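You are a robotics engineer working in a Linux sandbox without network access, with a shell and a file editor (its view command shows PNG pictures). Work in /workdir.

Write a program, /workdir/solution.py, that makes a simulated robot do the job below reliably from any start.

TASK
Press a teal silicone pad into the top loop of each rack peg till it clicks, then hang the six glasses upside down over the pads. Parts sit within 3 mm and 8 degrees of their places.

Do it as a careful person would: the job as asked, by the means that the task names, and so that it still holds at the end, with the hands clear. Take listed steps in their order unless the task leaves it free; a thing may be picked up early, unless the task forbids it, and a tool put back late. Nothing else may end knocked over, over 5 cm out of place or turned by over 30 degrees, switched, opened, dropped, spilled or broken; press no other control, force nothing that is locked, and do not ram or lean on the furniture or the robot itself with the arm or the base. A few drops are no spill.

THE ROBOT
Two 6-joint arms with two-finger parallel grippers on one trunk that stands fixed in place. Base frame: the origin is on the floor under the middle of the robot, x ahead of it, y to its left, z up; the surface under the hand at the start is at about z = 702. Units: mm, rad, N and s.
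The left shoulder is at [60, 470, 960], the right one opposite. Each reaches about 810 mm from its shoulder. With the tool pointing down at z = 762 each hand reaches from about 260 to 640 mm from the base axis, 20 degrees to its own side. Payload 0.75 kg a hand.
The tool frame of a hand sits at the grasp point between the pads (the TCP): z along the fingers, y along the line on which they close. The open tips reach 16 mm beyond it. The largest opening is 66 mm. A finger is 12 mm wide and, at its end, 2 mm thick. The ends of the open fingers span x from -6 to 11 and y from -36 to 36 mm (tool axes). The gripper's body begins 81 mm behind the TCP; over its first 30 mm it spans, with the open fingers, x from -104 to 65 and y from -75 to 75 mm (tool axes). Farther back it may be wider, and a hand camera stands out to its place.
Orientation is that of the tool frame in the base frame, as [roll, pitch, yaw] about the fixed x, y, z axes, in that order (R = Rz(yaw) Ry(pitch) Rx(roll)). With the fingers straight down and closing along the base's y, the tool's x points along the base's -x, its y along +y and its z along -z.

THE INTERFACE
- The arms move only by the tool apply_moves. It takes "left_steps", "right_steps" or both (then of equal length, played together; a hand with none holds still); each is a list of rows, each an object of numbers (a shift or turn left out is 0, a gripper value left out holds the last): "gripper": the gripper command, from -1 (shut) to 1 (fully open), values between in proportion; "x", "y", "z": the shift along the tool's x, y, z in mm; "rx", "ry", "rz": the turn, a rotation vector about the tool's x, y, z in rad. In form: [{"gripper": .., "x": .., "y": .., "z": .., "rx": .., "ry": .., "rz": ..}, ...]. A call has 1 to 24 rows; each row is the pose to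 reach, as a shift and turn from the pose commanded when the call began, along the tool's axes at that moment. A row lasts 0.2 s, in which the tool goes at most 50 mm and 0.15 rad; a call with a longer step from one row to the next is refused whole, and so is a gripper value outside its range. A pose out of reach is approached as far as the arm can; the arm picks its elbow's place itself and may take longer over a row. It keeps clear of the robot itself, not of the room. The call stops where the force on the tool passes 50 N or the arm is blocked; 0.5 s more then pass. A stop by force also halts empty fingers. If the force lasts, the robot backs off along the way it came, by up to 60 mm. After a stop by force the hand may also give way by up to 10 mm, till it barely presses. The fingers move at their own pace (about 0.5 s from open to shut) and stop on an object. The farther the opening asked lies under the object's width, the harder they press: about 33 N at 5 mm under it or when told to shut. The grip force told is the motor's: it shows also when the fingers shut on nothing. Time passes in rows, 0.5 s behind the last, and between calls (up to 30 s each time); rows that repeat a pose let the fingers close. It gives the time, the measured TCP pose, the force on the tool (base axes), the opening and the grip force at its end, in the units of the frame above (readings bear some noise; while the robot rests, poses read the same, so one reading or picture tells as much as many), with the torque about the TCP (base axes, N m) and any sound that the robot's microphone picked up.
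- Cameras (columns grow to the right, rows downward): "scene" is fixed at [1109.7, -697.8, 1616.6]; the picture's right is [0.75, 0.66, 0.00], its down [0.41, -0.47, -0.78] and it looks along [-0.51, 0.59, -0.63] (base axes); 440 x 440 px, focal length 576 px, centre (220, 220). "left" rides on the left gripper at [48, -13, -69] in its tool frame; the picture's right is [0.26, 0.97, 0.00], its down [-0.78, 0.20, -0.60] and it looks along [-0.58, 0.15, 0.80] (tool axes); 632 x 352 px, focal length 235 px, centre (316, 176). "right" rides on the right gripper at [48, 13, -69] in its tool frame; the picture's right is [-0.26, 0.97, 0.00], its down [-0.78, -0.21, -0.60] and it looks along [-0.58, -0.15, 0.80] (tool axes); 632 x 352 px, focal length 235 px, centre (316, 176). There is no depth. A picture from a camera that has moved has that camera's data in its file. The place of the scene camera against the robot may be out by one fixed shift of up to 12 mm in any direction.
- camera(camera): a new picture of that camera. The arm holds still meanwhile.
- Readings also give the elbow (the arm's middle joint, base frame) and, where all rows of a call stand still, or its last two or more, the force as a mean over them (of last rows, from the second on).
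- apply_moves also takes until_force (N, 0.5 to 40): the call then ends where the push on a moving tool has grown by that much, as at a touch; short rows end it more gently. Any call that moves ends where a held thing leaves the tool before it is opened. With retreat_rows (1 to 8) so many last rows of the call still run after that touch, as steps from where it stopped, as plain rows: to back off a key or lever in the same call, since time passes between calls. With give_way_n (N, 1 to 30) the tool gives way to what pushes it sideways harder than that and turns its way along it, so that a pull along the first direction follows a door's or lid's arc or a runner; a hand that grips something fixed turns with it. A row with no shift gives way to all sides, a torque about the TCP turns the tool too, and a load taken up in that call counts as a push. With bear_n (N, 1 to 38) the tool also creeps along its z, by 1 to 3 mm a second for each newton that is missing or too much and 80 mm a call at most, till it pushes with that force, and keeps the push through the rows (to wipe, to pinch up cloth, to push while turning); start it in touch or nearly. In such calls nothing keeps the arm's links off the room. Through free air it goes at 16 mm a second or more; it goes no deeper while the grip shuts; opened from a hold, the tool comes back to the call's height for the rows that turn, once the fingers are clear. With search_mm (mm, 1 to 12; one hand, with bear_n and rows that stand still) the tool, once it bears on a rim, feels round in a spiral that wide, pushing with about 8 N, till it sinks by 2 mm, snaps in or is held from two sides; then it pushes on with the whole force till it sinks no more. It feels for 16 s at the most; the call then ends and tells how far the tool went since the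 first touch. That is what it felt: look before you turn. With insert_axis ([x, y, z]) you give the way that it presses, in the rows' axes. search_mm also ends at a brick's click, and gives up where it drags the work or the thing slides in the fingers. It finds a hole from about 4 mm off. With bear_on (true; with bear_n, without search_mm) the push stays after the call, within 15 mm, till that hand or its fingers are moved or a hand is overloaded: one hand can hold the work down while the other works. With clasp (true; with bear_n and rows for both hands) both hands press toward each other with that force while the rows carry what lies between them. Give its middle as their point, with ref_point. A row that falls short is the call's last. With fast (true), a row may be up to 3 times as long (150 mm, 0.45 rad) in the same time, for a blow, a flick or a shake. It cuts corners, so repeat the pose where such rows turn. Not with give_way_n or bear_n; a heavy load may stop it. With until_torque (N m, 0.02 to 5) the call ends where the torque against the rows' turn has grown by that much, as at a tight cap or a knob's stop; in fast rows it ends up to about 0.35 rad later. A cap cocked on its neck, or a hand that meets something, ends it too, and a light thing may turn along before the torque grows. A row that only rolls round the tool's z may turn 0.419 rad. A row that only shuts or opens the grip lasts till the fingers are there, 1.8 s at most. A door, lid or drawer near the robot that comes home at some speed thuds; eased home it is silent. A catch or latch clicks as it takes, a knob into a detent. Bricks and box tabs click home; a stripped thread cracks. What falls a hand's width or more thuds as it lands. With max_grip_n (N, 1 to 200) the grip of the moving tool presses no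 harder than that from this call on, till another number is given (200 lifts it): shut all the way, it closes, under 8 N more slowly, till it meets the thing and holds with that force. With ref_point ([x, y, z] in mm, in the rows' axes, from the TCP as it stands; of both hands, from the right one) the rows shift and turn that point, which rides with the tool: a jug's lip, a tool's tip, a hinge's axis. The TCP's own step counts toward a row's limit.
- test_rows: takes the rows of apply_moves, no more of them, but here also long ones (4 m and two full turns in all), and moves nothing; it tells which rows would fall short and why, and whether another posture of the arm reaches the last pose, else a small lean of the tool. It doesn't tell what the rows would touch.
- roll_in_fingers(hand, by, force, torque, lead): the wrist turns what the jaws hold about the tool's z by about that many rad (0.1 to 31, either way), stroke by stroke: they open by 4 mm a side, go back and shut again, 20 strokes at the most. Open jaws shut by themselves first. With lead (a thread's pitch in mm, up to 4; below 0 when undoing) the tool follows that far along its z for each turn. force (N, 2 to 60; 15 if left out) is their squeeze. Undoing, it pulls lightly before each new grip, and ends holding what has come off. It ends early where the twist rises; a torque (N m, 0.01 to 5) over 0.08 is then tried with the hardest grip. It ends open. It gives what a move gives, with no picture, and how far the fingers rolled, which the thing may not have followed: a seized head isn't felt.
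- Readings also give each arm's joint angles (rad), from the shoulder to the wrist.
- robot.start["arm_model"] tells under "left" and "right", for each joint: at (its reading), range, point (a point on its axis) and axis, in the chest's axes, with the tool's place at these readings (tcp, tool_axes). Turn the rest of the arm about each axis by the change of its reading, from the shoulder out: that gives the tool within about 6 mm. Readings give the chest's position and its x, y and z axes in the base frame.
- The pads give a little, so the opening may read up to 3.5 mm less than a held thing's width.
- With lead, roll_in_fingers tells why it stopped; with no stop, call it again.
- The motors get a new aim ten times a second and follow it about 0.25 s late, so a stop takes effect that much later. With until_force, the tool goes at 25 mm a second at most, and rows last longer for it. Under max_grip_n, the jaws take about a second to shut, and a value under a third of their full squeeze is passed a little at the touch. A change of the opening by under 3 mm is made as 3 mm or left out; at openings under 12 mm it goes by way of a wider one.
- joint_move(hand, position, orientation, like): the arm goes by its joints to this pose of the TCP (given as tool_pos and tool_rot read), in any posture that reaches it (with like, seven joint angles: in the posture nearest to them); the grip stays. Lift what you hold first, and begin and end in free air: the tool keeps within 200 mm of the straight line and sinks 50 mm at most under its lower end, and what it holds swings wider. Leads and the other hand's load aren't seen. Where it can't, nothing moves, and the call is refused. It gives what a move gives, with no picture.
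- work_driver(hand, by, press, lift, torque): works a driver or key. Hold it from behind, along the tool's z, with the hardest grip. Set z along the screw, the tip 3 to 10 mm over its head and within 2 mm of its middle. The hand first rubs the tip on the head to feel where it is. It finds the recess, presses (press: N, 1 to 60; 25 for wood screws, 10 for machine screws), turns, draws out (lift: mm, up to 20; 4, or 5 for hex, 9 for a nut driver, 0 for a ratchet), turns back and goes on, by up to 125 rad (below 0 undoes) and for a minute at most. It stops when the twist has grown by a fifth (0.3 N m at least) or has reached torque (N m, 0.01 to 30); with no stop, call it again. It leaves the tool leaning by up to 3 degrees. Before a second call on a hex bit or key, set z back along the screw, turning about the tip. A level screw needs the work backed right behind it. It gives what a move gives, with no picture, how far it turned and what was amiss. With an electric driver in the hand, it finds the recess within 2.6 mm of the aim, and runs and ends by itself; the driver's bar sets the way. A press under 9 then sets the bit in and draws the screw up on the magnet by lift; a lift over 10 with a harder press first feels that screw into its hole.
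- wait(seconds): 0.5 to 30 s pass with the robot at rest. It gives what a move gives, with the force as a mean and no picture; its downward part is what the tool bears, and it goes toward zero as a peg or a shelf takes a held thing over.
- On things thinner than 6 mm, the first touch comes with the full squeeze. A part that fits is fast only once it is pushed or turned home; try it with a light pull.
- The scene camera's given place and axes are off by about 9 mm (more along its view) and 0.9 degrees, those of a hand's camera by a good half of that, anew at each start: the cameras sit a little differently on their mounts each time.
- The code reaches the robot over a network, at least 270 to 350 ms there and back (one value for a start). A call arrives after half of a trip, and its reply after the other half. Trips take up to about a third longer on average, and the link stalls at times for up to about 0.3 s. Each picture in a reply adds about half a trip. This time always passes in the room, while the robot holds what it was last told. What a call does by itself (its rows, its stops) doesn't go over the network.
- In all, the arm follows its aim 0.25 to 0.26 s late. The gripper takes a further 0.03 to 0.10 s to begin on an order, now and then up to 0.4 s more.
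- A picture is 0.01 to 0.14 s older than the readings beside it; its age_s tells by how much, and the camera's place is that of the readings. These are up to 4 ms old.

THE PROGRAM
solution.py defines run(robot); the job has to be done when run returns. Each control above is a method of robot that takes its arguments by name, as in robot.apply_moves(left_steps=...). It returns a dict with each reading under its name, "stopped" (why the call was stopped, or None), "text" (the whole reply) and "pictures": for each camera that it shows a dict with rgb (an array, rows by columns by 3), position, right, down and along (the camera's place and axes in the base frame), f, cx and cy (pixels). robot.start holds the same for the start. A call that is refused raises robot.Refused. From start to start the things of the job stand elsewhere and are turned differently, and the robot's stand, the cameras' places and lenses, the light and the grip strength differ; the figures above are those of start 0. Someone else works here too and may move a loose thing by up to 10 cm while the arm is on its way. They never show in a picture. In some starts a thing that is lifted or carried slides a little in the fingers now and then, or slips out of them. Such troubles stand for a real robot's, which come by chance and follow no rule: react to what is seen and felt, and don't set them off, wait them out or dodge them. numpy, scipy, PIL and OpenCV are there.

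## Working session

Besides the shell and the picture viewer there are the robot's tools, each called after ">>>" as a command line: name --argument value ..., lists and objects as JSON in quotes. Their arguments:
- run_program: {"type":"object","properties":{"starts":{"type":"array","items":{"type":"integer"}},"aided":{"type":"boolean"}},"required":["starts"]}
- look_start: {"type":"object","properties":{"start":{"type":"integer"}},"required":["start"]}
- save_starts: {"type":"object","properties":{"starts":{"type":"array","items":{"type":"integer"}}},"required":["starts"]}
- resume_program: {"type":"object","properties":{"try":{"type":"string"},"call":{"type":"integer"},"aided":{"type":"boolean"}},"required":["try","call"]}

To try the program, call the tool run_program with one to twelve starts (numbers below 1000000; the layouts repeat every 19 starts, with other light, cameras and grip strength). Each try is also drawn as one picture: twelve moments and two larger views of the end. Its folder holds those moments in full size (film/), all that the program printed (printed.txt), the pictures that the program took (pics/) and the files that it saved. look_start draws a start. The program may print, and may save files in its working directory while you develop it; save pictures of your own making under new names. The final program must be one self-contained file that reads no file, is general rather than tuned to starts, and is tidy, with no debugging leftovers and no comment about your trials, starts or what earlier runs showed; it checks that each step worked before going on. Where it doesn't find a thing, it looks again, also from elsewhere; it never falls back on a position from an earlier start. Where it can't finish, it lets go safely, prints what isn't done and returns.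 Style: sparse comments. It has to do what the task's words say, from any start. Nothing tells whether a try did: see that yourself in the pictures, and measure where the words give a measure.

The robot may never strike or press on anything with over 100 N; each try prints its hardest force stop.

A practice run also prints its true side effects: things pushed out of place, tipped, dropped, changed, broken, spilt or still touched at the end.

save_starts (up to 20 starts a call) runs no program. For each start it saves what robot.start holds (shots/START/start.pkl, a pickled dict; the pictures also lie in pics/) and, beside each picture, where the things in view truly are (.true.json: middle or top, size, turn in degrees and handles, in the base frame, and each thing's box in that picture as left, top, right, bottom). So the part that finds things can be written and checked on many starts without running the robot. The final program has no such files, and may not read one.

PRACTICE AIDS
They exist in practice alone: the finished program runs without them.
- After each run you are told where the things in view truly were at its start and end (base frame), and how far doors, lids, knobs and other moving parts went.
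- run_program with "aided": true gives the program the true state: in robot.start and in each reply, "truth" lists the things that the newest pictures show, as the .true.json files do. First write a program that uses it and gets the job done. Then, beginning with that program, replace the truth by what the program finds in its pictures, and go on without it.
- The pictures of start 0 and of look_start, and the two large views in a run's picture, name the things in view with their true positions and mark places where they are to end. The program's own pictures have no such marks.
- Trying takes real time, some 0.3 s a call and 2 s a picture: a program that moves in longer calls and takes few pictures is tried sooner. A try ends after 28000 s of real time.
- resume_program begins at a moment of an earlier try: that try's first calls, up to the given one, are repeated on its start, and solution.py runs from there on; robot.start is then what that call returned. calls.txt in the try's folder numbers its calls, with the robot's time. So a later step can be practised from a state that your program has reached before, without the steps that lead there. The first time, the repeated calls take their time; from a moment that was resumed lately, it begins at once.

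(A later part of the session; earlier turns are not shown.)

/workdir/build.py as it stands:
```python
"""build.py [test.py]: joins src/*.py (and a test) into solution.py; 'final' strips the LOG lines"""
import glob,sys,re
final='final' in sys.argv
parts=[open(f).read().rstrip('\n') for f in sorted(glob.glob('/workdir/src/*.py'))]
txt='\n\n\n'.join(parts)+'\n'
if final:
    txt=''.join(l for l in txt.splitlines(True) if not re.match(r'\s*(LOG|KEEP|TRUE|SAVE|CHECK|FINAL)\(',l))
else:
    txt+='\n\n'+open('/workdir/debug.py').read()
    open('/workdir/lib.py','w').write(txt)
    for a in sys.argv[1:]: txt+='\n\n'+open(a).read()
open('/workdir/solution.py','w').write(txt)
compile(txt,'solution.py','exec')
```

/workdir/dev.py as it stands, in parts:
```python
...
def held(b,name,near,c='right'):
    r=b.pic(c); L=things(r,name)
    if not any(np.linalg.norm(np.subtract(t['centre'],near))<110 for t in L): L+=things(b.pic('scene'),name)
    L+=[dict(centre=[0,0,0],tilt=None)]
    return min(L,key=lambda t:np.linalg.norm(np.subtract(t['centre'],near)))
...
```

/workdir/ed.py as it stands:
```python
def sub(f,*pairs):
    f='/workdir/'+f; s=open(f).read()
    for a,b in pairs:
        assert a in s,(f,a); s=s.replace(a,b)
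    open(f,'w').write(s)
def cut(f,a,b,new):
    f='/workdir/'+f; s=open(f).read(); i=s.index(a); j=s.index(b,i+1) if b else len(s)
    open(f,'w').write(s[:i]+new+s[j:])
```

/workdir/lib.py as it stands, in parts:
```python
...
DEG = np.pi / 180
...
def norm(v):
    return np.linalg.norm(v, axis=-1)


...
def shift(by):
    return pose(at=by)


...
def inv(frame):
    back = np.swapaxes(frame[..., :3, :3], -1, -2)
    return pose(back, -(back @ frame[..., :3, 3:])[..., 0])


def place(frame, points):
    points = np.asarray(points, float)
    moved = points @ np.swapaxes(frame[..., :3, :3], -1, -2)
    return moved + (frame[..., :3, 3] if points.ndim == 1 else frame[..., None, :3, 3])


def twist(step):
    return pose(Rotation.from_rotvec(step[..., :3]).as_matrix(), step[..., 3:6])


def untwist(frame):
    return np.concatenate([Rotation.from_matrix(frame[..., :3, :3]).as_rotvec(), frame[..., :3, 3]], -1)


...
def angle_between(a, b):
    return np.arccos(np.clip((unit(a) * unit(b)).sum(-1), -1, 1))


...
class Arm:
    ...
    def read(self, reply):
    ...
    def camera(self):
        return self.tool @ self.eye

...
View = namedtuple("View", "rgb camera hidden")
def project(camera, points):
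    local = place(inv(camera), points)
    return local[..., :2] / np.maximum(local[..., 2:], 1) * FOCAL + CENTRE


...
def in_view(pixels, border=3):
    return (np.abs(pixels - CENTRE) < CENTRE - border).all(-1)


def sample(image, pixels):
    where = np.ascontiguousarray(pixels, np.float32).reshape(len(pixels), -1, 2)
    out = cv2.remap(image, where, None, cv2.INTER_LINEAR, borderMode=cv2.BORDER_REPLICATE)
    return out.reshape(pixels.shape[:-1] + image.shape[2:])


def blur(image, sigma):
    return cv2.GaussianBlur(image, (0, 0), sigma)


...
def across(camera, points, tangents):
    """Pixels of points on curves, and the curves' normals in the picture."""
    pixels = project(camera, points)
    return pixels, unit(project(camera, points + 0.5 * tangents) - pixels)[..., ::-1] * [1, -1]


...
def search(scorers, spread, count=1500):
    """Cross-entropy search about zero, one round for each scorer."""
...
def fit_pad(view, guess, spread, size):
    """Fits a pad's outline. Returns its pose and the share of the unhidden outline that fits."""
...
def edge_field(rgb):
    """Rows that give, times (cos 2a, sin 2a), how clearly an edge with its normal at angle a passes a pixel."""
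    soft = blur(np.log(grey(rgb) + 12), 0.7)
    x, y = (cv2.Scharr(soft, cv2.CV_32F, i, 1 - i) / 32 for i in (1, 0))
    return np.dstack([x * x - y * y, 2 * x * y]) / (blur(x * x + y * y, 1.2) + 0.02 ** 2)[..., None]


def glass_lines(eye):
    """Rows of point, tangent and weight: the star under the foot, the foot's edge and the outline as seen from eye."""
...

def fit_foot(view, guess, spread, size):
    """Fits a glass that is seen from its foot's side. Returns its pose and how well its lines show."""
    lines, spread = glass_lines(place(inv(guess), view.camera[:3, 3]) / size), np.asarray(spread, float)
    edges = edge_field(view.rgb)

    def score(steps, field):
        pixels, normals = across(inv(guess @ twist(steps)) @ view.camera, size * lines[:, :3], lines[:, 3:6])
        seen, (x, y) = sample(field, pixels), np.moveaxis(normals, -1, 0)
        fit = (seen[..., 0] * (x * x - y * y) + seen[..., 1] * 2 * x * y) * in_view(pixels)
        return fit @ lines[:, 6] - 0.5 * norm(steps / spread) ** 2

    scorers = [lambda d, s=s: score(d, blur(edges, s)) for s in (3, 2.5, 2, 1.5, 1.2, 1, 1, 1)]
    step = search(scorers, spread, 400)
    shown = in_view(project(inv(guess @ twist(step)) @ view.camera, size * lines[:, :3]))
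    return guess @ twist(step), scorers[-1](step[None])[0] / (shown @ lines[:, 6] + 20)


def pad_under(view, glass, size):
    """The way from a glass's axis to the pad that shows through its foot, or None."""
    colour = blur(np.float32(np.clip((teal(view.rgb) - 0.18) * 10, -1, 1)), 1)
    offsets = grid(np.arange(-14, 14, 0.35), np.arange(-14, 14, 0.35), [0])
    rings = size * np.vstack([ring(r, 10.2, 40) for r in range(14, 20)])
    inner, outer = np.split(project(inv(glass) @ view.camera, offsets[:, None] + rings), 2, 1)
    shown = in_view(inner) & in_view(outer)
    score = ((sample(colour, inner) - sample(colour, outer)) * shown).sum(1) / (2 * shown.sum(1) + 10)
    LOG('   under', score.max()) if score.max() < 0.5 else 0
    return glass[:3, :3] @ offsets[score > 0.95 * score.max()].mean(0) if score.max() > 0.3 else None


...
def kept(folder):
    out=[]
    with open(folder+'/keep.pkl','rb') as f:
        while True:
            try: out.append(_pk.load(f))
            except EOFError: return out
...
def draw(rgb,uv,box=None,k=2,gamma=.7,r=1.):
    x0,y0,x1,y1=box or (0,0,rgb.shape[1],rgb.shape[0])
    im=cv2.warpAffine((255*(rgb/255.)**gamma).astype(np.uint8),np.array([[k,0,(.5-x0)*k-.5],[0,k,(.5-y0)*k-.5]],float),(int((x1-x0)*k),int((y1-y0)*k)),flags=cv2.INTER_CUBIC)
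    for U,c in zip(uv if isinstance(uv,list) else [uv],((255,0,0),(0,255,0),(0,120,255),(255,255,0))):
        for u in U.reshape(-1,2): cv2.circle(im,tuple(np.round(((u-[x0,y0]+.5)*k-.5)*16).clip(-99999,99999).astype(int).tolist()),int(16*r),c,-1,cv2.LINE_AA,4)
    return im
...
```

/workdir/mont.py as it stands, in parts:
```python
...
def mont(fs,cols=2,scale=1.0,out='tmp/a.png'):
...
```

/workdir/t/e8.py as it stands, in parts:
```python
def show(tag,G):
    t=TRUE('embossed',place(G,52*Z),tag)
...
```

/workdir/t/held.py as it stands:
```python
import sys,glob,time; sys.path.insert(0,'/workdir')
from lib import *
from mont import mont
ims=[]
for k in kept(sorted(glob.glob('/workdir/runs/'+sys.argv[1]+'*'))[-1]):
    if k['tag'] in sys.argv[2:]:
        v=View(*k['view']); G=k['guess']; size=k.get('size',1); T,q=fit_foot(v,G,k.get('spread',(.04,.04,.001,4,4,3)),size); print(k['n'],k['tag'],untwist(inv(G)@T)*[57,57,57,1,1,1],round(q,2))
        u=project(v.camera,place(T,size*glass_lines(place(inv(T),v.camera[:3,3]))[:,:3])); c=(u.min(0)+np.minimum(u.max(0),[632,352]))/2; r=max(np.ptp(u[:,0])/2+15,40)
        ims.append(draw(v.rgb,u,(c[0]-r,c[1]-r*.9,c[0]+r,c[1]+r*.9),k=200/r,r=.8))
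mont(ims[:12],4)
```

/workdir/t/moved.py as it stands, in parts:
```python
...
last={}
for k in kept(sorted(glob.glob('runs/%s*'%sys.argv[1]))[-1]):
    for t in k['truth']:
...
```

View /workdir/tmp/a.png

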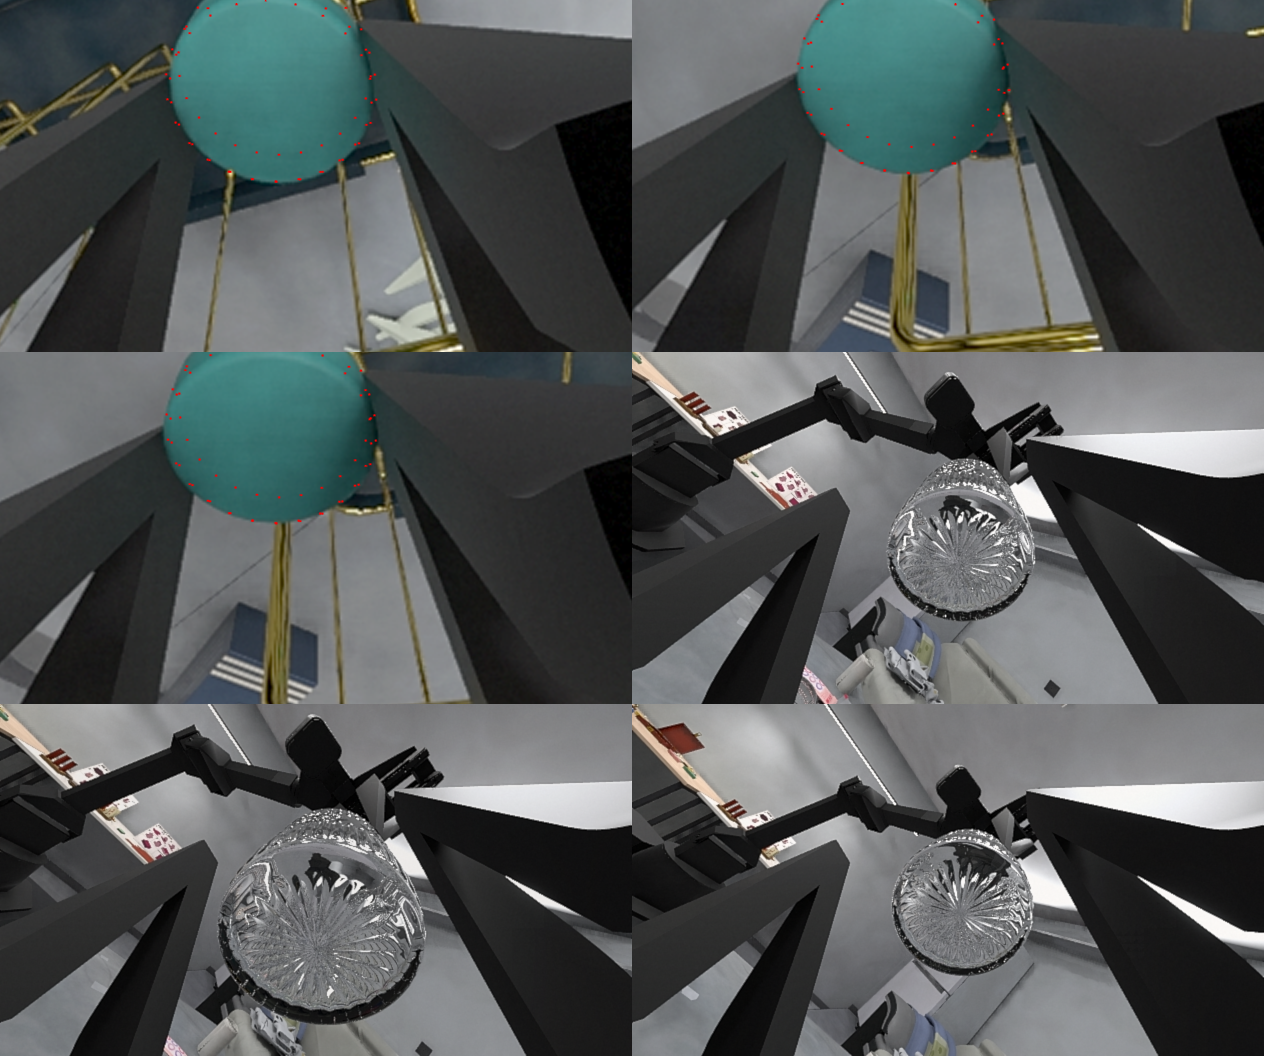

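```bash
cd /workdir && python - <<'EOF'
import sys; sys.path.insert(0,'/workdir')
from lib import *; from mont import mont
import glob
for d in sorted(glob.glob('runs/048*')):
  K=kept(d); out=[]
  for k in K:
    if k['tag']=='held':
        v=View(*k['view']); s,q=fit_pad(v,k['seen'],(0.002,0.2,0.002,2.5,.7,1.5),k['size'])
        P=[t for t in k['truth'] if 'silicone' in t['name']]
        t=min(P,key=lambda t:norm(place(k['W'],t['centre'])-s[:3,3])) if P else {}
        out.append('%d:%.0f/%s'%(k['n'],angle_between(s[:3,2],Z)/DEG,t.get('tilt')))
  print(' '.join(out))
  out=[]
  for k in K:
    if k['tag']=='offer':
        P=[t for t in k['truth'] if 'embossed' in t['name']]; G=k['guess']
        t=min(P,key=lambda t:norm(place(k['W'],t['centre'])-G[:3,3]))
        out.append('%d:%.0f/%s'%(k['n'],angle_between(G[:3,2],Z)/DEG,t.get('tilt')))
  print(' '.join(out))
K=kept('runs/048_start2'); ims=[]
for k in K:
    if k['tag']=='offer' and k['n'] in (479,481,483,485,489,554,558,560,624,626,628,634):
        v=View(*k['view']); G=k['guess']; size=k['size']; T,q=fit_foot(v,G,(.05,.05,.001,4,4,3),size)
        u=project(v.camera,place(T,size*glass_lines(place(inv(T),v.camera[:3,3]))[:,:3])); c=(u.min(0)+np.minimum(u.max(0),[632,352]))/2; r=max(np.ptp(u[:,0])/2+25,40)
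        ims.append(draw(v.rgb,u,(c[0]-r,c[1]-r*.9,c[0]+r,c[1]+r*.9),k=200/r,r=.8))
mont(ims,4)
EOF
python - <<'EOF'
import json
t=json.load(open('/workdir/shots/0/pics/000_scene.true.json')); t=t['things'] if isinstance(t,dict) else t; print(t[-1])
EOF
```

```text
85:3/1 98:4/0 114:4/1 127:3/1 157:2/0 207:4/0 210:4/0 228:2/1 244:3/2 267:4/1 270:4/0 285:1/1 288:1/0 309:3/1 312:3/1 338:1/0 351:2/1 354:10/1 376:1/0 379:2/0
404:59/58 406:63/57 408:63/57 410:62/57 412:58/57 465:60/58 467:57/58 469:57/58 471:57/58 513:59/58 515:57/58 517:57/58 519:58/58 571:60/58 573:58/58 575:58/58 577:57/58 630:75/73 632:72/73 634:72/73 636:72/73 717:59/58 719:57/58 721:57/58 723:57/58
90:1/1 103:1/1 116:2/0 128:2/0 142:2/1 203:2/1 206:3/0 227:2/0 230:1/1 247:3/0 250:2/1 267:2/1 270:2/1 287:5/0 290:0/0 311:2/0 314:1/0 327:7/9 338:7/8 401:4/0 404:1/1
425:59/58 427:58/58 429:58/58 431:58/58 479:59/58 481:60/58 483:62/58 485:67/58 487:62/58 489:61/58 554:59/58 556:60/58 558:60/58 560:63/58 562:61/57 564:58/57 624:59/58 626:63/58 628:67/58 630:62/58 632:60/58 634:59/57 688:59/58 690:58/58 692:58/58 694:58/58 731:59/57 733:58/57 735:57/57 737:57/57 771:59/57 773:59/57 775:57/57 777:56/57 829:59/58 831:57/58 833:57/58 835:57/58
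94:4/1 107:5/1 128:5/0 141:2/0 202:6/0 205:6/0 222:1/1 243:5/1 246:4/0 260:2/1 280:1/0 283:4/0 303:2/1 306:3/0 327:5/0 330:4/1 350:1/1 353:3/0
378:59/58 380:58/58 382:58/58 384:58/58 426:59/58 428:57/58 430:57/58 432:57/58 471:60/59 473:58/59 475:58/59 477:58/59 523:59/58 525:57/58 527:58/58 529:57/58 625:89/87 627:87/87 629:88/87 631:88/87 706:60/58 708:57/58 710:57/58 712:57/58
{'name': 'folded paper', 'centre': [580.0, -283.0, 707.0], 'corners': [[583.0, -346.0, 702.0], [583.0, -220.0, 714.0], [577.0, -220.0, 714.0], [576.0, -346.0, 702.0]], 'top_z': 716.0, 'own_corners': [[577.0, -220.0, 714.0], [576.0, -346.0, 702.0], [583.0, -346.0, 702.0], [583.0, -220.0, 714.0]], 'lies_open': 1.0, 'box': [127, 340, 177, 387]}
```

View /workdir/tmp/a.png

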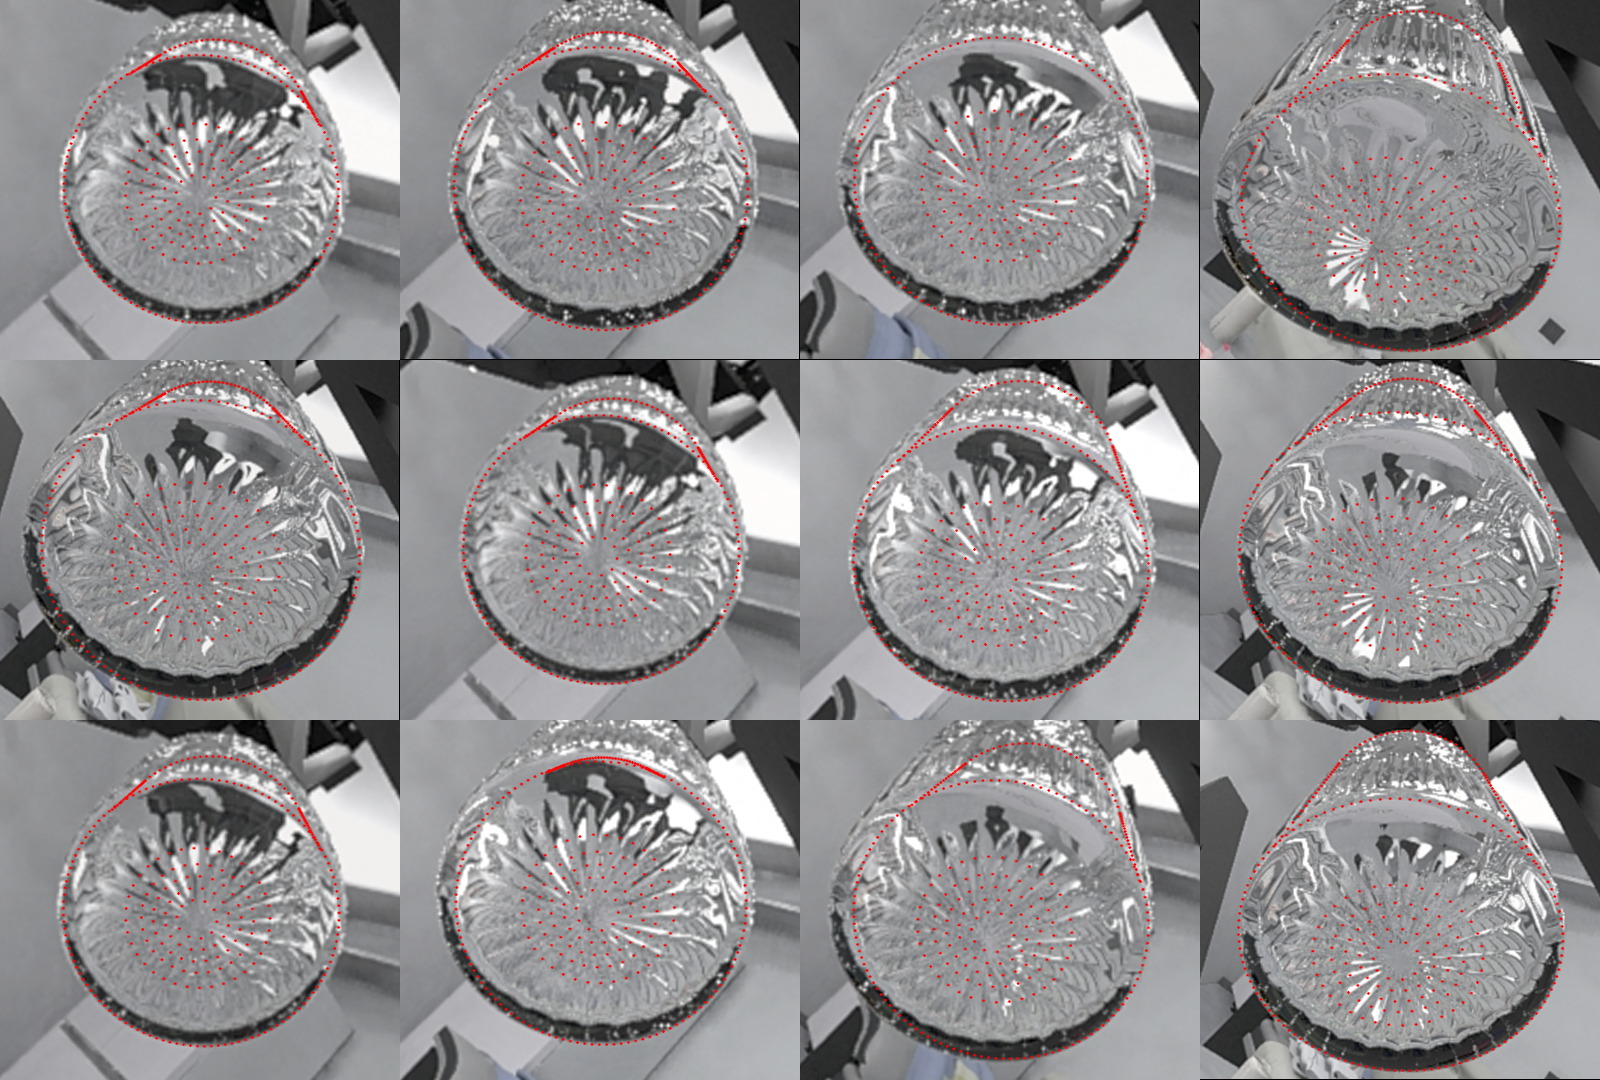

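```bash
cd /workdir && cat > /tmp/e.py <<'EOF'
import sys; sys.path.insert(0,'/workdir')
from ed import *
cut('src/f_glass.py','def fit_foot','def pad_under','''def fit_glass(views, guess, spread, size, pivot=0.0):
    """Fits a glass that is seen from its foot's side, and may have tilted about a point so far up its axis.
    Returns its pose and how well its lines show."""
    def posed(steps):
        return guess @ shift(pivot * Z) @ twist(steps) @ shift(-pivot * Z)

    def score(steps, sigma):
        total, shown = -0.5 * norm(steps / spread) ** 2, 20
        for camera, edges, lines in seen:
            pixels, normals = across(inv(posed(steps)) @ camera, size * lines[:, :3], lines[:, 3:6])
            field, (x, y) = sample(blur(edges, sigma), pixels), np.moveaxis(normals, -1, 0)
            weights = in_view(pixels) * lines[:, 6]
            total = total + ((field[..., 0] * (x * x - y * y) + field[..., 1] * 2 * x * y) * weights).sum(1)
            shown = shown + weights.sum(1)
        return total, shown

    seen = [(v.camera, edge_field(v.rgb), glass_lines(place(inv(guess), v.camera[:3, 3]) / size)) for v in views]
    step = search([lambda d, s=s: score(d, s)[0] for s in (3, 2.5, 2, 1.5, 1.2, 1, 1, 1)], spread, 400)
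    return posed(step), np.divide(*score(step[None], 1))[0]


''')
import re
f='/workdir/src/k_glasses.py'; s=open(f).read(); s=s.replace('fit_foot(view,','fit_glass([view],'); open(f,'w').write(s)
sub('t/held.py',('fit_foot(v,','fit_glass([v],'))
EOF
python /tmp/e.py; python build.py; cat > t/o10.py <<'EOF'
import sys; sys.path.insert(0,'/workdir')
from lib import *; from mont import mont
import glob
ims=[]
for d in sorted(glob.glob('runs/%s*'%sys.argv[1])):
  K=[k for k in kept(d) if k['tag']=='offer']; groups=[]
  for k in K:
    if groups and k['n']-groups[-1][-1]['n']<4: groups[-1].append(k)
    else: groups.append([k])
  for g in groups:
    V=[View(*k['view']) for k in g]; G=g[0]['guess']; size=g[0]['size']; T=G
    for f in (1,.5,.3): T,q=fit_glass(V,T,np.array([.06,.06,.001,3,3,3])*f,size,94)
    rim=place(inv(G)@T,94*Z)-94*Z
    out='%d all %s rim %s q %.2f each %s |'%(g[0]['n'],(untwist(inv(G)@T)[:2]*57).round(1),rim.round(1),q,np.array([fit_glass([v],T,[1e-5]*6,size)[1] for v in V]))
    S=G
    for i in range(1,4):
        S,q=fit_glass(V[:i],S,np.array([.06,.06,.001,2.5,2.5,2.5])/i**.5,size,94); out+=' %s'%(untwist(inv(T)@S)[:2]*57).round(1)
    print(out.replace('  ',' '))
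EOF
python t/o10.py 048; python t/o10.py 046
```

```text
404 all [-1.6 0. ] rim [-4.1 4.2 -0.8] q 0.52 each [0.47 0.48 0.47 0.51 0.51] | [0.1 1.1] [0.4 0.6] [0.4 0.4]
465 all [-1.9 1.3] rim [-2.9 3.6 0.2] q 0.55 each [0.47 0.52 0.53 0.53] | [0.5 0. ] [ 0. -0.] [-0.2 0. ]
513 all [-1.6 1.1] rim [-2.4 2.8 -0.4] q 0.54 each [0.45 0.55 0.56 0.48] | [0.3 1. ] [0.1 0.3] [0.1 0.2]
571 all [-2.1 0.8] rim [ 0.1 2.7 -0.5] q 0.58 each [0.53 0.57 0.57 0.53] | [ 0.1 -0.1] [-0.1 -0.1] [ 0. -0.]
630 all [-2.4 0.5] rim [ 0.8 4.7 -1.9] q 0.67 each [0.64 0.64 0.65 0.6 ] | [0.2 0.1] [0.1 0. ] [0. 0.]
717 all [-1.9 0.9] rim [-1.5 3.2 1. ] q 0.57 each [0.51 0.55 0.57 0.54] | [0.3 0. ] [0.2 0.2] [0.1 0.1]
425 all [-1.3 0.8] rim [-0.5 1.5 -1.5] q 0.62 each [0.61 0.59 0.61 0.53] | [-0.1 0.1] [-0.2 -0.2] [ 0. -0.]
479 all [-1.2 1.7] rim [-2.5 3.7 -1.9] q 0.54 each [0.54 0.52 0.52 0.49 0.47 0.51] | [0.4 0.4] [-0.5 0.3] [-0.3 0.1]
554 all [-0.9 2. ] rim [ 1.3 1.2 -2.9] q 0.57 each [0.55 0.57 0.53 0.51 0.5 0.54] | [-0.4 0.2] [-0.  0.1] [-0.3 0.3]
624 all [-0.7 2.1] rim [-1.1 2.2 -3.5] q 0.57 each [0.55 0.53 0.49 0.53 0.54 0.55] | [-0.1 0.6] [-0.2 0.4] [0.1 0.2]
688 all [-0.2 3.7] rim [ 0.7 1.8 -1.7] q 0.62 each [0.58 0.58 0.6 0.57] | [0.3 0.2] [ 0. -0.] [0. 0.]
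731 all [-2.2 1.4] rim [-1.3 2.5 -0.1] q 0.59 each [0.55 0.54 0.57 0.56] | [0.8 0.1] [-0.  0.1] [-0.  0.1]
771 all [-2.8 -1.1] rim [3.6 0.6 0.9] q 0.57 each [0.53 0.49 0.57 0.53] | [ 2.6 -0.8] [1. 0.3] [ 0.2 -0.1]
829 all [-0.3 1.8] rim [ 3.9 -1.5 -3.1] q 0.63 each [0.61 0.61 0.61 0.56] | [-0. 0.] [0. 0.1] [-0.1 0.1]
378 all [-1.6 0.8] rim [-1.1 2.4 -1.3] q 0.57 each [0.53 0.55 0.55 0.52] | [0.2 0.4] [0.3 0.2] [0.2 0.2]
426 all [-1.8 1.1] rim [-2.8 2.6 -1.2] q 0.55 each [0.48 0.53 0.55 0.5 ] | [-0.4 0.4] [0.1 0.2] [0. 0.1]
471 all [-2.2 0.2] rim [-2.3 2.3 -1.6] q 0.62 each [0.57 0.6 0.62 0.54] | [0. 0.5] [-0.1 0.3] [-0.  0.2]
523 all [-2.  0.2] rim [-2.3 1.6 -1.9] q 0.61 each [0.56 0.59 0.61 0.52] | [0. 0.4] [-0.  0.1] [-0. 0.]
625 all [ 1.6 -1.4] rim [-0.8 -0.9 0.2] q 0.63 each [0.57 0.6 0.61 0.59] | [-0.9 -0.2] [-0.6 -0.4] [-0.2 -0.4]
706 all [-1.3 2.1] rim [ 1.9 1.1 -2.3] q 0.59 each [0.56 0.58 0.57 0.5 ] | [-0.  0.2] [0. 0.2] [0.1 0.1]
537 all [-7.3 -7.7] rim [ 1.  5.3 -1. ] q 0.57 each [0.57 0.52 0.53] | [2.6 0.1] [ 1.5 -0.6] [0. 0.1]
583 all [-2.4 0.2] rim [-1.5 2.3 0.2] q 0.59 each [0.55 0.56 0.58] | [0. 0.5] [0.1 0.3] [-0.1 0. ]
```

```bash
cd /workdir && for s in 1 2 3; do ./L 048_start$s | grep -v 'true\|TRUE\|detour' | awk '$1<420' | grep 'held\|push\|seated' | awk '/held/{printf "H%s(%s) ",$NF,$(NF-2)} /push/{gsub(/\]/,"",$0); gsub(/\[/,"",$0); printf "%s:%s ",$5,$8} /seated/{print $0}' | cut -c1-250; echo; done; ./L 048_start3 | awk '$1>=767 && $1<=845' | grep -v 'tray\|detour' | cut -c1-140; grep sight runs/048_start1/log.txt | tail -12;  grep find runs/048_start[12]/log.txt | tail -20 | cut -d: -f2 | tr '\n' ' '
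```

```text
H31.5(1.22]) H31.5(1.71]) H31.5(0.94]) H31.5(0.67]) H31.4(]) H31.4(0.84]) H31.4(0.16]) 5:0.77 12:0.58 19:0.34 26:0.23 33:0.02 39:-0.17 H32.4(0.73]) 5:1.37 12:1.14 19:0.91 26:0.82 33:0.62 39:0.21 H32.4(0.41]) 5:2.51 12:1.7 261 557 seated [0.94 0.06 1.
H31.5(1.74]) H31.5(]) 5:1.59 12:0.5 278 594 seated [1.11 -0.02 1.91] 1.0
H31.5(-0.99]) H32.5(0.54]) 5:1.29 12:1.05 19:0.8 26:-0.54 301 638 seated [1.38 0.43 1.36] 1.0
H31.5(-0.21]) H31.5(-0.19]) 5:1.95 12:1.18 330 691 seated [1.53 0.15 2.19] 0.98
H31.4(-0.44]) H31.4(-1.25]) H32.4(0.46]) 5:1.64 12:1.35 19:0.52 367 765 seated [1.01 1.56 2.86] 1.0
H31.5(-1.06]) H32.4(0.73]) 5:4.11 12:3.96 19:2.91 391 812 seated [1.1 1.33 2.99] 1.0

H30.7(-0.29]) H30.7(-0.08]) H30.6(-1.19]) H30.7(]) H30.7(-0.54]) H30.7(-0.13]) H30.7(-0.09]) 5:2.08 12:1.88 19:0.89 218 484 seated [-1.9 -0.7 2.15] 0.96
H30.6(-0.04]) H30.7(0.36]) 5:1.48 12:1.18 19:0.08 240 528 seated [1.22 -0.31 2.57] 0.96
H30.7(]) H30.7(0.13]) 5:1.74 12:1.64 19:0.65 260 570 seated [0.87 -1.02 1.85] 1.0
H30.7(-0.06]) H30.7(0.34]) 5:1.25 12:1.14 19:0.06 279 609 seated [0.11 -0.08 3.17] 1.0
H30.7(-1.13]) H32.3(1.54]) 5:2.72 304 658 seated [-0.91 -0.16 3.53] 1.0
H30.7(-0.62]) H32.3(1.09]) 5:4.5 12:4.39 19:4.29 26:4.08 33:3.25 39:2.85 H32.5(-0.57]) 5:3.65 12:3.56 19:3.44 26:3.23 33:3.14 39:2.94 H32.5(0.01]) 5:3.55 12:3.44 19:3.34 26:3.33 33:3.23 39:3.13 H30.7(-1.03]) H32.3(-3.09]) 5:3.72 411 878 seated [-0.28

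H31.3(0.62]) H31.2(2.75]) H31.2(]) H31.3(-0.06]) H31.2(0.35]) H31.2(]) 5:2.07 12:1.87 19:1.98 26:1.98 33:0.48 39:0.28 H32.5(0.99]) 5:2.57 12:2.46 19:2.57 26:2.57 33:1.56 234 506 seated [1.14 -0.36 0.86] 1.0
H31.3(0.14]) H31.3(]) 5:1.01 12:1.11 19:1.11 26:1.01 33:1.01 39:1.01 H32.5(1.11]) 5:3.84 12:3.74 19:3.66 26:2.86 271 580 seated [-0.6 0.04 1.94] 1.0
H31.3(-1.02]) H31.3(-0.02]) 5:5.15 12:4.94 19:4.95 26:4.13 296 629 seated [1.22 1.21 3.28] 1.0
H31.2(-0.77]) H31.2(0.57]) 5:1.7 12:1.61 19:1.51 26:0.52 320 678 seated [-0.15 0.12 3.48] 1.0
H31.3(]) H31.3(0.43]) 5:3.08 12:3.08 19:1.88 342 721 seated [-0.84 0.11 3.32] 0.96
H31.2(-0.67]) H32.2(0.96]) 5:4.72 12:4.62 19:4.02 364 764 seated [0.22 1.02 3.74] 1.0
H64.0(-0.45]) H63.9(-0.49]) 

767 1568 hung [-0.63 0.55 3.86] [-0.58 0.93] 0.51 off [-0. 0.7]
767 1568 TRUEOFF 5 [1.45 1.71] err [-1.45 -1.01] tilt 180 rack [(401.0, -172.0, -137.0)]
768 1571 slide: off 306.15 [403.14 -167.15] -46.54
768 1571 hold -10.0 -10.0 90.0 14.64 15
774 1584 lag [0. 0. -1.16 -1.36 -13.5 0.81] tilt None 6.5 [-15.7 -11.4 2. ]
774 1584 true glass rack [469.0, -152.0, 817.0] est-true [-2.13 -1.57 1.31] tilt 0 yaw -119.0
778 1590 slide: off 194.79 [471.15 -147.72] -27.9
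778 1590 hold -10.0 -10.0 90.0 14.64 10
785 1604 lag [0. 0. -1.79 -2.91 -15.67 0.92] tilt None 6.5 [-13.2 -7.6 5.6]
785 1604 true glass rack [537.0, -136.0, 817.0] est-true [-1.38 -3.67 1.42] tilt 0 yaw -95.0
789 1611 slide: off 74.09 [539.23 -130.92] -4.17
789 1611 hold -10.0 -10.0 90.0 14.64 5
800 1628 lag [0. 0. -2.17 8.77 -35.76 1.29] tilt None 7.0 [-18.1 -17.8 0.4]
800 1628 true glass rack [570.0, -126.0, 817.0] est-true [3.69 -5.18 1.79] tilt 0 yaw -82.0
804 1635 slide: off 29.87 [571.58 -119.19] 8.38
804 1635 hold -10.0 -10.0 90.0 14.64 3
813 1649 lag [0. 0. -2.47 7.25 -33.7 1.1 ] tilt None 7.6 [-18.1 -18.1 0.6]
813 1649 true glass rack [570.0, -126.0, 817.0] est-true [1.89 -3.35 1.6 ] tilt 0 yaw -83.0
817 1655 slide: off 30.25 [571.35 -119.25] 8.03
817 1655 hold -10.0 -10.0 90.0 14.64 3
826 1669 lag [0. 0. -2.3 6.41 -32.57 1.33] tilt None 7.0 [-18.6 -17.4 0.2]
826 1669 true glass rack [570.0, -126.0, 817.0] est-true [0.9 -2.36 1.83] tilt 0 yaw -83.0
830 1676 slide: off 30.98 [570.92 -119.21] 7.54
830 1676 hold -10.0 -10.0 90.0 14.64 3
837 1687 lag [0. 0. -0.85 7.9 -26.49 1.25] tilt [0.23 0.87] 7.2 [-18.9 -17.2 1.9]
837 1687 true glass rack [570.0, -125.0, 817.0] est-true [1.49 2.87 1.75] tilt 0 yaw -83.0
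841 1694 FAILED the rack doesn't slide to its place
841 1694 survey 0 pads [] glasses []
841 1694 slide: off 31.21 [571.31 -119.23] 7.51
841 1694 hold -10.0 -10.0 90.0 14.63 3
760 1586 sight right 34 [ 0.02  0.1  -0.61] [1.85 3.67 1.2 ] 1.54
766 1601 sight right 40 [-0.11 -0.23 -0.47] [1.33 2.05 2.87] 6.48
771 1610 sight right 60 [ 0.07 -0.23  0.49] [-2.89 -2.84 -1.7 ] 3.44
822 1695 sight right 43 [-0.01 -0.52 -0.67] [ 2.87  0.29 -3.48] 17.22
827 1705 sight right 57 [-1.95 -0.33  0.94] [ 0.6  -7.15 -5.11] 71.68
831 1712 sight right 14 [-1.01 -0.32  0.14] [ 2.32 -7.41 -9.22] 7.89
839 1728 sight right 11 [ -6.64  17.13 -15.76] [-51.42 -25.46 -17.15] 91.83
847 1744 sight right 12 [ 1.26 -8.44  4.62] [ 15.87 -23.74 -30.22] 40.42
855 1760 sight right 13 [  2.5  -15.11  12.48] [ 29.98 -37.32 -48.18] 18.83
863 1776 sight right 12 [ 1.   -6.45  5.04] [15.13 -4.34 -7.82] 3.19
871 1792 sight right 13 [ 0.89 -6.82  3.46] [ 12.15 -24.85 -26.69] 46.06
879 1808 sight right 14 [ 3.2  -5.17  4.59] [-19.24 -70.14 -74.94] 47.1
895 1926 find [34, 25, 43, 23] 897 1931 find [53, 22, 25, 19] 933 2002 find [20, 50, 21, 21] 935 2005 find [26, 28, 25, 23] 937 2011 find [25, 50, 31, 31] 942 2022 find [20, 49, 15, 39] 944 2026 find [24, 23, 29, 15] 946 2032 find [26, 34, 20, 36] 951 2043 find [16, 40, 13, 17] 953 2046 find [31, 33, 36, 25] 955 2052 find [29, 46, 20, 32] 960 2063 find [21, 49, 19, 34] 962 2067 find [27, 28, 28, 17] 964 2073 find [29, 51, 23, 35] 969 2084 find [26, 27, 16, 35] 971 2088 find [28, 64, 30, 30] 973 2094 find [28, 34, 29, 38] 978 2105 find [20, 44, 27, 34] 980 2109 find [41, 24, 27, 19] 982 2115 find [23, 51, 16, 28] 
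```

```bash
cd /workdir && grep -v 'SAVED\|detour' runs/048_start3/log.txt | awk '$1>=200 && $1<=272' | cut -c1-130 | sed 's/  */ /g'; ./L 048_start1 | awk '$1>=660 && $1<=712' | cut -c1-170
```

```text
202 442 held [-0.36 0.2 0.35] 0.97 31.2
205 449 held [-0.08 -0.02 0. ] 0.97 31.2
205 449 sight right 31 [0.18 0.36 0.17] [-0.49 -0.58 0.71] 3.27
212 459 settle 7 [0.4 0.08 0.57]
214 463 push 0 5 [-0.71 1.04 2.07] [-8.3 -5.9 4.6] 32.5
215 466 push 0 12 [-0.19 1.36 1.87] [-6.5 -3.3 12.8] 32.5
216 468 push 0 19 [0.47 1.5 1.98] [ 0. -1. 20.5] 32.5
217 470 push 0 26 [0.28 1.3 1.98] [-5.3 -3.8 25.4] 32.5
218 472 push 0 33 [-0.16 0.96 0.48] [ 1.5 1.7 30.8] 32.5
219 474 push 0 39 [-0.06 0.87 0.28] [ 5.4 5. 40.3] 32.5
222 481 held [-0.4 0.16 0.99] 1.0 32.5
222 481 sight right 37 [ 0.3 -0.06 0.03] [0.99 0.27 0.06] 1.41
226 488 push 0 5 [ 0.31 -1.02 2.57] [-4. -2.4 8. ] 32.5
227 491 push 0 12 [ 0.46 -0.95 2.46] [-5.3 -3. 14.7] 32.5
228 493 push 0 19 [ 0.82 -0.7 2.57] [ 5.7 4.3 22.7] 32.5
229 495 push 0 26 [ 1.01 -0.71 2.57] [ 2.3 1.5 27.3] 32.5
230 497 ! None snap
230 497 push 0 33 [ 0.73 -0.81 1.56] [-11.9 -7.4 29. ] 32.5
234 506 sight right 34 [ 0.04 0.1 -0.11] [ 0.55 -0.27 -0.4 ] 0.06
234 506 seated [ 1.14 -0.36 0.86] 1.0
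234 506 true silicone [505.0, -159.0, 873.0] est-true [1.04 2.06 1.69] tilt 0 yaw -7.0
236 511 pad right [256.16 2.37 718.52] [ 1.86 -1.12 2.27] 0.96 lean 0.0
243 523 held [-0.95 0.11 0.14] 0.97 31.3
246 531 held [-0.12 0.01 0.3 ] 0.97 31.3
246 531 sight right 71 [ 2.18 -0.36 0.1 ] [1.29 4.25 0.49] 74.81
252 542 push 1 5 [-0.62 1.68 1.01] [ 3.1 2.7 12.3] 32.5
253 544 push 1 12 [-0.6 1.68 1.11] [-2.8 -1.5 14.4] 32.5
254 546 push 1 19 [-0.59 1.57 1.11] [ 1.5 0.5 21.2] 32.5
255 548 push 1 26 [-0.48 1.48 1.01] [-3.9 -1.5 26.2] 32.5
256 550 push 1 33 [-0.38 1.38 1.01] [-2. -0.3 32.6] 32.5
257 552 push 1 39 [-0.39 1.3 1.01] [ 0.8 3.2 38.4] 32.5
260 558 held [-0.53 0.18 1.11] 1.0 32.5
260 558 sight right 56 [0.07 0.11 0.11] [ 0.31 -0.72 -0.98] 0.54
264 566 push 1 5 [0.16 0.29 3.84] [ 0.8 1.6 11.1] 32.5
265 568 push 1 12 [0.27 0.2 3.74] [ 1.2 2.1 17.3] 32.5
266 570 push 1 19 [0.32 0.04 3.66] [ 0.2 0.4 22.1] 32.5
267 572 ! None snap
267 572 push 1 26 [ 0.31 -0.06 2.86] [ 3. 2.7 28.5] 32.5
271 580 sight right 65 [-0.01 0.09 -0.08] [ 0.11 -0.2 -0.63] 0.18
271 580 seated [-0.6 0.04 1.94] 1.0
271 580 true silicone [435.0, -224.0, 873.0] est-true [1.35 1.81 2.69] tilt 0 yaw 72.0
660 1374 hung [-0.98 0.3 0.56] [-0.48 -0.25] 0.58 off [0.58 -0.26]
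660 1374 TRUEOFF 3 [0.58 -1.29] err [-0. 1.03] tilt 180 rack [(402.0, -158.0, -131.0)]
661 1377 detour 0.03
666 1391 glass [699. 143.5 710.63] [(([54.75, 47.25, 0.06]), 0.18), (([-90. , -18. , 0.06]), 0.16)] lean 40.17
668 1393 glass [699. 143.5 710.63] [(([55.5 , 47.25, 0.06]), 0.21), (([-90. , -18. , 0.06]), 0.15)] lean 40.17
670 1395 glass [699. 143.5 710.63] [(([55.5 , 48. , 0.06]), 0.18), (([-90. , -18. , 0.06]), 0.17)] lean 40.17
670 1395 FAILED a glass isn't where it was seen
679 1415 survey 3 pads [] glasses [[754.0, 192.0]]
682 1422 glass [754.5 191.5 710.69] [(([1.5 , -0.75, 0. ]), 0.49), (([89.25, -90. , 0. ]), 0.19)] lean 50.12
682 1422 true embossed [754.0, 201.0, 764.0] est-true [0.13 1.51 0.06] tilt 0 yaw 83.0
694 1444 ! left hand out of reach, approached as far as the arm can row 1 (row 1: joint 2 at its end (1 is at the shoulder); short by 4.0 mm and 0.0 rad)
696 1447 ! left hand out of reach, approached as far as the arm can row 2 (row 2: joint 2 at its end (1 is at the shoulder); short by 3.0 mm and 0.0 rad)
696 1447 settle 12 [-3.31 0.34 3.35]
698 1451 pinch 6.5
698 1451 aside [411. 240. 710.69]
698 1451 detour 0.06
705 1470 glass [411. 240. 710.69] [(([18. , 8.25, 0. ]), 0.59)] lean 4.01
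707 1473 glass [429. 248.25 710.69] [(([0., 0., 0.]), 0.51)] lean 4.01
707 1473 true embossed [427.0, 255.0, 764.0] est-true [-0.89 -0.81 0.06] tilt 0 yaw 141.0
711 1482 pinch 3.4
711 1482 handover 400.0 0.0 430.0 90.0 30.0 0.42 [0.6 0.26 0.96 0.76 1.35 -2.49] [0.75 0.71 1.2 2.27 1.57 -0.21]
```

```bash
cd /workdir && cat > t/pushes.py <<'EOF'
import sys,glob,re,numpy as np
for pre in sys.argv[1:]:
  for d in sorted(glob.glob('runs/%s*'%pre)):
    try: L=open(d+'/log.txt').read().splitlines()
    except: continue
    cur=None; sight=''; out=[]
    for l in L:
        if ' sight ' in l: p=l.split(); sight=p[4]+'/'+p[-1]
        if ' push ' in l:
            v=[float(x) for x in re.findall(r'-?\d+\.?\d*',l)]
            if cur is None: cur=dict(n=int(v[0]),peg=int(v[2]),sight=sight,p=[],snap=False); out.append(cur)
            cur['p'].append(v[3:7]+v[-1:]); cur['snap']=snap
        elif 'snap' in l: snap=True
        elif 'settle' not in l: cur=None; snap=False
    for c in out:
        a,b=c['p'][0],c['p'][-2 if c['snap'] and len(c['p'])>1 else -1]
        print(d[5:],c['n'],c['peg'],c['sight'],'OK%d'%c['p'][-1][0] if c['snap'] else 'FAIL','first',a[1:],'last',b[1:],'lat %.1f'%np.hypot(*b[1:3]))
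EOF
python t/pushes.py 036 048
```

```text
036_start0 168 4 75/4.82 OK1 first [-0.7, 0.55, 1.4, 32.5] last [-0.92, -0.17, 2.6, 32.5] lat 0.9
036_start0 194 4 61/9.27 OK0 first [-0.27, 3.04, -1.5, 32.5] last [-0.38, 2.53, 3.3, 32.5] lat 2.6
036_start0 217 4 51/1.35 OK0 first [0.51, 0.1, -1.7, 32.5] last [0.51, 0.1, -1.7, 32.5] lat 0.5
036_start0 241 4 79/4.37 OK0 first [-0.46, 0.21, 7.3, 32.5] last [-0.46, 0.21, 7.3, 32.5] lat 0.5
036_start0 265 4 67/3.04 OK0 first [2.05, 3.83, -0.6, 32.5] last [1.33, 3.34, 0.8, 32.5] lat 3.6
036_start0 289 4 54/19.65 OK0 first [0.04, 4.21, -4.7, 32.5] last [0.04, 4.21, -4.7, 32.5] lat 4.2
048_start1 220 0 76/42.95 FAIL first [-1.01, -0.31, 0.77, 32.4] last [-0.47, -0.23, -0.17, 32.4] lat 0.5
048_start1 236 0 76/42.52 FAIL first [-0.93, -0.1, 1.37, 32.4] last [-0.55, -0.01, 0.21, 32.4] lat 0.6
048_start1 256 0 81/55.71 OK12 first [0.35, 0.54, 2.51, 32.4] last [0.35, 0.54, 2.51, 32.4] lat 0.6
048_start1 273 1 76/60.41 OK12 first [0.29, 0.24, 1.59, 32.4] last [0.29, 0.24, 1.59, 32.4] lat 0.4
048_start1 294 2 50/13.66 OK26 first [2.15, 0.9, 1.29, 32.5] last [2.32, 0.85, 0.8, 32.5] lat 2.5
048_start1 325 3 59/3.43 OK12 first [0.11, 0.17, 1.95, 32.4] last [0.11, 0.17, 1.95, 32.4] lat 0.2
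048_start1 361 4 69/8.36 OK19 first [0.15, 1.09, 1.64, 32.4] last [0.22, 1.15, 1.35, 32.4] lat 1.2
048_start1 385 5 81/4.7 OK19 first [-0.08, 0.88, 4.11, 32.4] last [0.05, 0.9, 3.96, 32.4] lat 0.9
048_start2 212 0 29/2.98 OK19 first [-0.63, -0.68, 2.08, 32.3] last [-0.64, -0.77, 1.88, 32.3] lat 1.0
048_start2 234 1 44/2.24 OK19 first [0.34, 0.06, 1.48, 32.3] last [0.33, -0.04, 1.18, 32.3] lat 0.3
048_start2 254 2 31/15.98 OK19 first [0.16, -0.62, 1.74, 32.5] last [0.46, -0.41, 1.64, 32.5] lat 0.6
048_start2 273 3 85/4.29 OK19 first [0.38, -0.08, 1.25, 32.5] last [0.63, -0.0, 1.14, 32.5] lat 0.6
048_start2 300 4 68/0.97 OK5 first [-1.16, -0.13, 2.72, 32.3] last [-1.16, -0.13, 2.72, 32.3] lat 1.2
048_start2 319 5 57/10.42 FAIL first [1.03, 0.02, 4.5, 32.5] last [1.97, -0.3, 2.85, 32.5] lat 2.0
048_start2 330 5 54/15.88 FAIL first [0.37, 0.44, 3.65, 32.5] last [0.39, 0.58, 2.94, 32.5] lat 0.7
048_start2 342 5 57/5.97 FAIL first [-0.47, -0.26, 3.55, 32.5] last [-0.1, -0.16, 3.13, 32.5] lat 0.2
048_start2 407 5 56/1.4 OK5 first [-0.24, -0.51, 3.72, 32.3] last [-0.24, -0.51, 3.72, 32.3] lat 0.6
048_start3 214 0 31/3.27 FAIL first [-0.71, 1.04, 2.07, 32.5] last [-0.06, 0.87, 0.28, 32.5] lat 0.9
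048_start3 226 0 37/1.41 OK33 first [0.31, -1.02, 2.57, 32.5] last [1.01, -0.71, 2.57, 32.5] lat 1.2
048_start3 252 1 71/74.81 FAIL first [-0.62, 1.68, 1.01, 32.5] last [-0.39, 1.3, 1.01, 32.5] lat 1.4
048_start3 264 1 56/0.54 OK26 first [0.16, 0.29, 3.84, 32.5] last [0.32, 0.04, 3.66, 32.5] lat 0.3
048_start3 289 2 40/20.87 OK26 first [0.91, 0.17, 5.15, 32.5] last [1.03, 0.07, 4.95, 32.5] lat 1.0
048_start3 313 3 69/3.85 OK26 first [-0.5, -1.05, 1.7, 32.4] last [-0.29, -0.82, 1.51, 32.4] lat 0.9
048_start3 336 4 81/5.76 OK19 first [1.79, 1.64, 3.08, 32.5] last [1.88, 1.54, 3.08, 32.5] lat 2.4
048_start3 358 5 86/6.44 OK19 first [-0.52, -0.16, 4.72, 32.4] last [-0.17, -0.05, 4.62, 32.2] lat 0.2
```

```bash
cd /workdir && grep ' sight \| eye \| rack \[' runs/048_start1/log.txt | grep -v true | awk '$1<400' | sed 's/  */ /g' | cut -c1-140; python - <<'EOF'
import json,glob
print(sorted({(json.load(open(f)).get('f'),json.load(open(f)).get('cx')) for f in glob.glob('/workdir/shots/*/pics/000_right.json')}))
EOF
```

```text
7 9 eye left [-1.86 7.03 0.11 -0.64 0.1 -2.07] 1.0
15 22 eye right [ 4.17 -0.44 -3.17 -1.2 0.19 -2.81] 0.92
20 32 sight right 194 [ 1.72 -0.31 -1.45] [11.45 -7.25 15.39] 1.51
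22 36 sight right 171 [1.57 0.01 0.11] [-1.8 3.94 4.11] 2.65
24 40 sight right 158 [-0.58 0.46 0.02] [-1.96 -2.83 -0.9 ] 11.29
27 49 sight right 152 [-0.11 -0.05 -0.04] [-0.29 -0.47 -1.42] 1.69
29 53 sight right 211 [ 0.24 0.02 -0.09] [0.63 1.18 1.1 ] 2.27
31 57 sight right 181 [0.05 0.06 0.01] [-0.61 -0.27 -0.38] 0.44
34 66 sight right 187 [-0.08 -0.07 -0.01] [ 0.86 -0.49 -0.16] 0.78
37 72 sight right 162 [ 0. 0.09 -0.06] [-0.17 0.32 -0.04] 0.3
41 84 sight left 181 [-1.37 -0.29 -2.15] [-12.39 -4.56 -2.47] 1.74
43 87 sight left 170 [ 0.19 -0.09 0.15] [ 2.2 1.71 -0.18] 3.88
45 91 sight left 172 [ 0.03 -0.2 -0.11] [1.04 0.14 0.68] 1.68
48 98 sight left 140 [-0.2 -0.28 -0.24] [ 1.37 0.41 -0.16] 2.44
50 102 sight left 180 [ 0.18 -0.11 0.01] [0.84 0.94 0.99] 1.53
52 106 sight left 137 [ 0.07 -0.26 0.29] [ 0.19 0.47 -0.77] 2.83
55 115 sight left 169 [ 0.09 0.1 -0.15] [-0.44 0.27 0.08] 0.8
57 120 sight left 149 [ 0.01 0.01 -0.08] [ 0.06 -0.13 0.13] 0.13
57 120 rack [543.17 -73.01 710.63] -2.02 100.03 zero [ 0.47 -0.15 0.24 1.14 -1.82 0.72] [-0.7 0.08 0.15 -0.49 2.06 -1.66]
181 409 sight right 140 [-0.12 0.46 -0.27] [ 4.63 -1.95 2.07] 9.92
190 427 sight right 103 [-0.25 0.63 -0.13] [-3.02 -1.76 -0.57] 4.25
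192 430 sight right 100 [-0.31 0.45 -0.14] [-2.14 -0.94 0.04] 3.11
194 433 sight right 94 [-0.16 0.63 -0.17] [-2.15 -0.64 0.87] 4.09
198 439 sight right 122 [-0.16 0.71 0.66] [-2.28 -0.77 0.28] 16.03
210 464 sight right 76 [ 1.57 -0.85 0.14] [1.34 1.86 0.32] 42.95
228 498 sight right 76 [ 1.54 -0.99 0.2 ] [1.19 1.71 0.18] 42.52
244 529 sight right 81 [ 1.8 -0.96 0.3 ] [ 1.41 2.53 -0.15] 55.71
261 557 sight right 71 [ 0.37 -0.46 0.45] [ 0.45 -1.01 -1.06] 2.57
270 578 sight right 76 [ 1.84 -0.26 -0.1 ] [1.85 5.31 0.55] 60.41
278 594 sight right 67 [ 1.45 -0.4 0.18] [0.65 4.65 0.25] 35.53
288 614 sight right 50 [-0.04 -0.92 -0.05] [ 2.92 -0.91 0.53] 13.66
301 638 sight right 62 [ 0.17 -0.28 -0.13] [ 0.21 -0.83 0.24] 2.33
312 661 sight right 59 [ 0.4 -0.16 -0.04] [ 1.05 -1.53 -1.03] 3.43
330 691 sight right 73 [ 0.51 -0.12 0.41] [1.01 2.73 0.77] 5.58
354 742 sight right 69 [ 0.26 -0.6 -0.01] [1.65 0.97 1.91] 8.36
367 765 sight right 96 [ 0.06 -0.36 -0.01] [1.17 0.03 0.71] 2.44
379 790 sight right 81 [-0.39 0.39 -0.28] [-3.4 -1.38 -1.26] 4.7
391 812 sight right 108 [ 0.08 -0.28 0.11] [1.35 1.1 0.35] 1.05
[(235.2, 316.0)]
```

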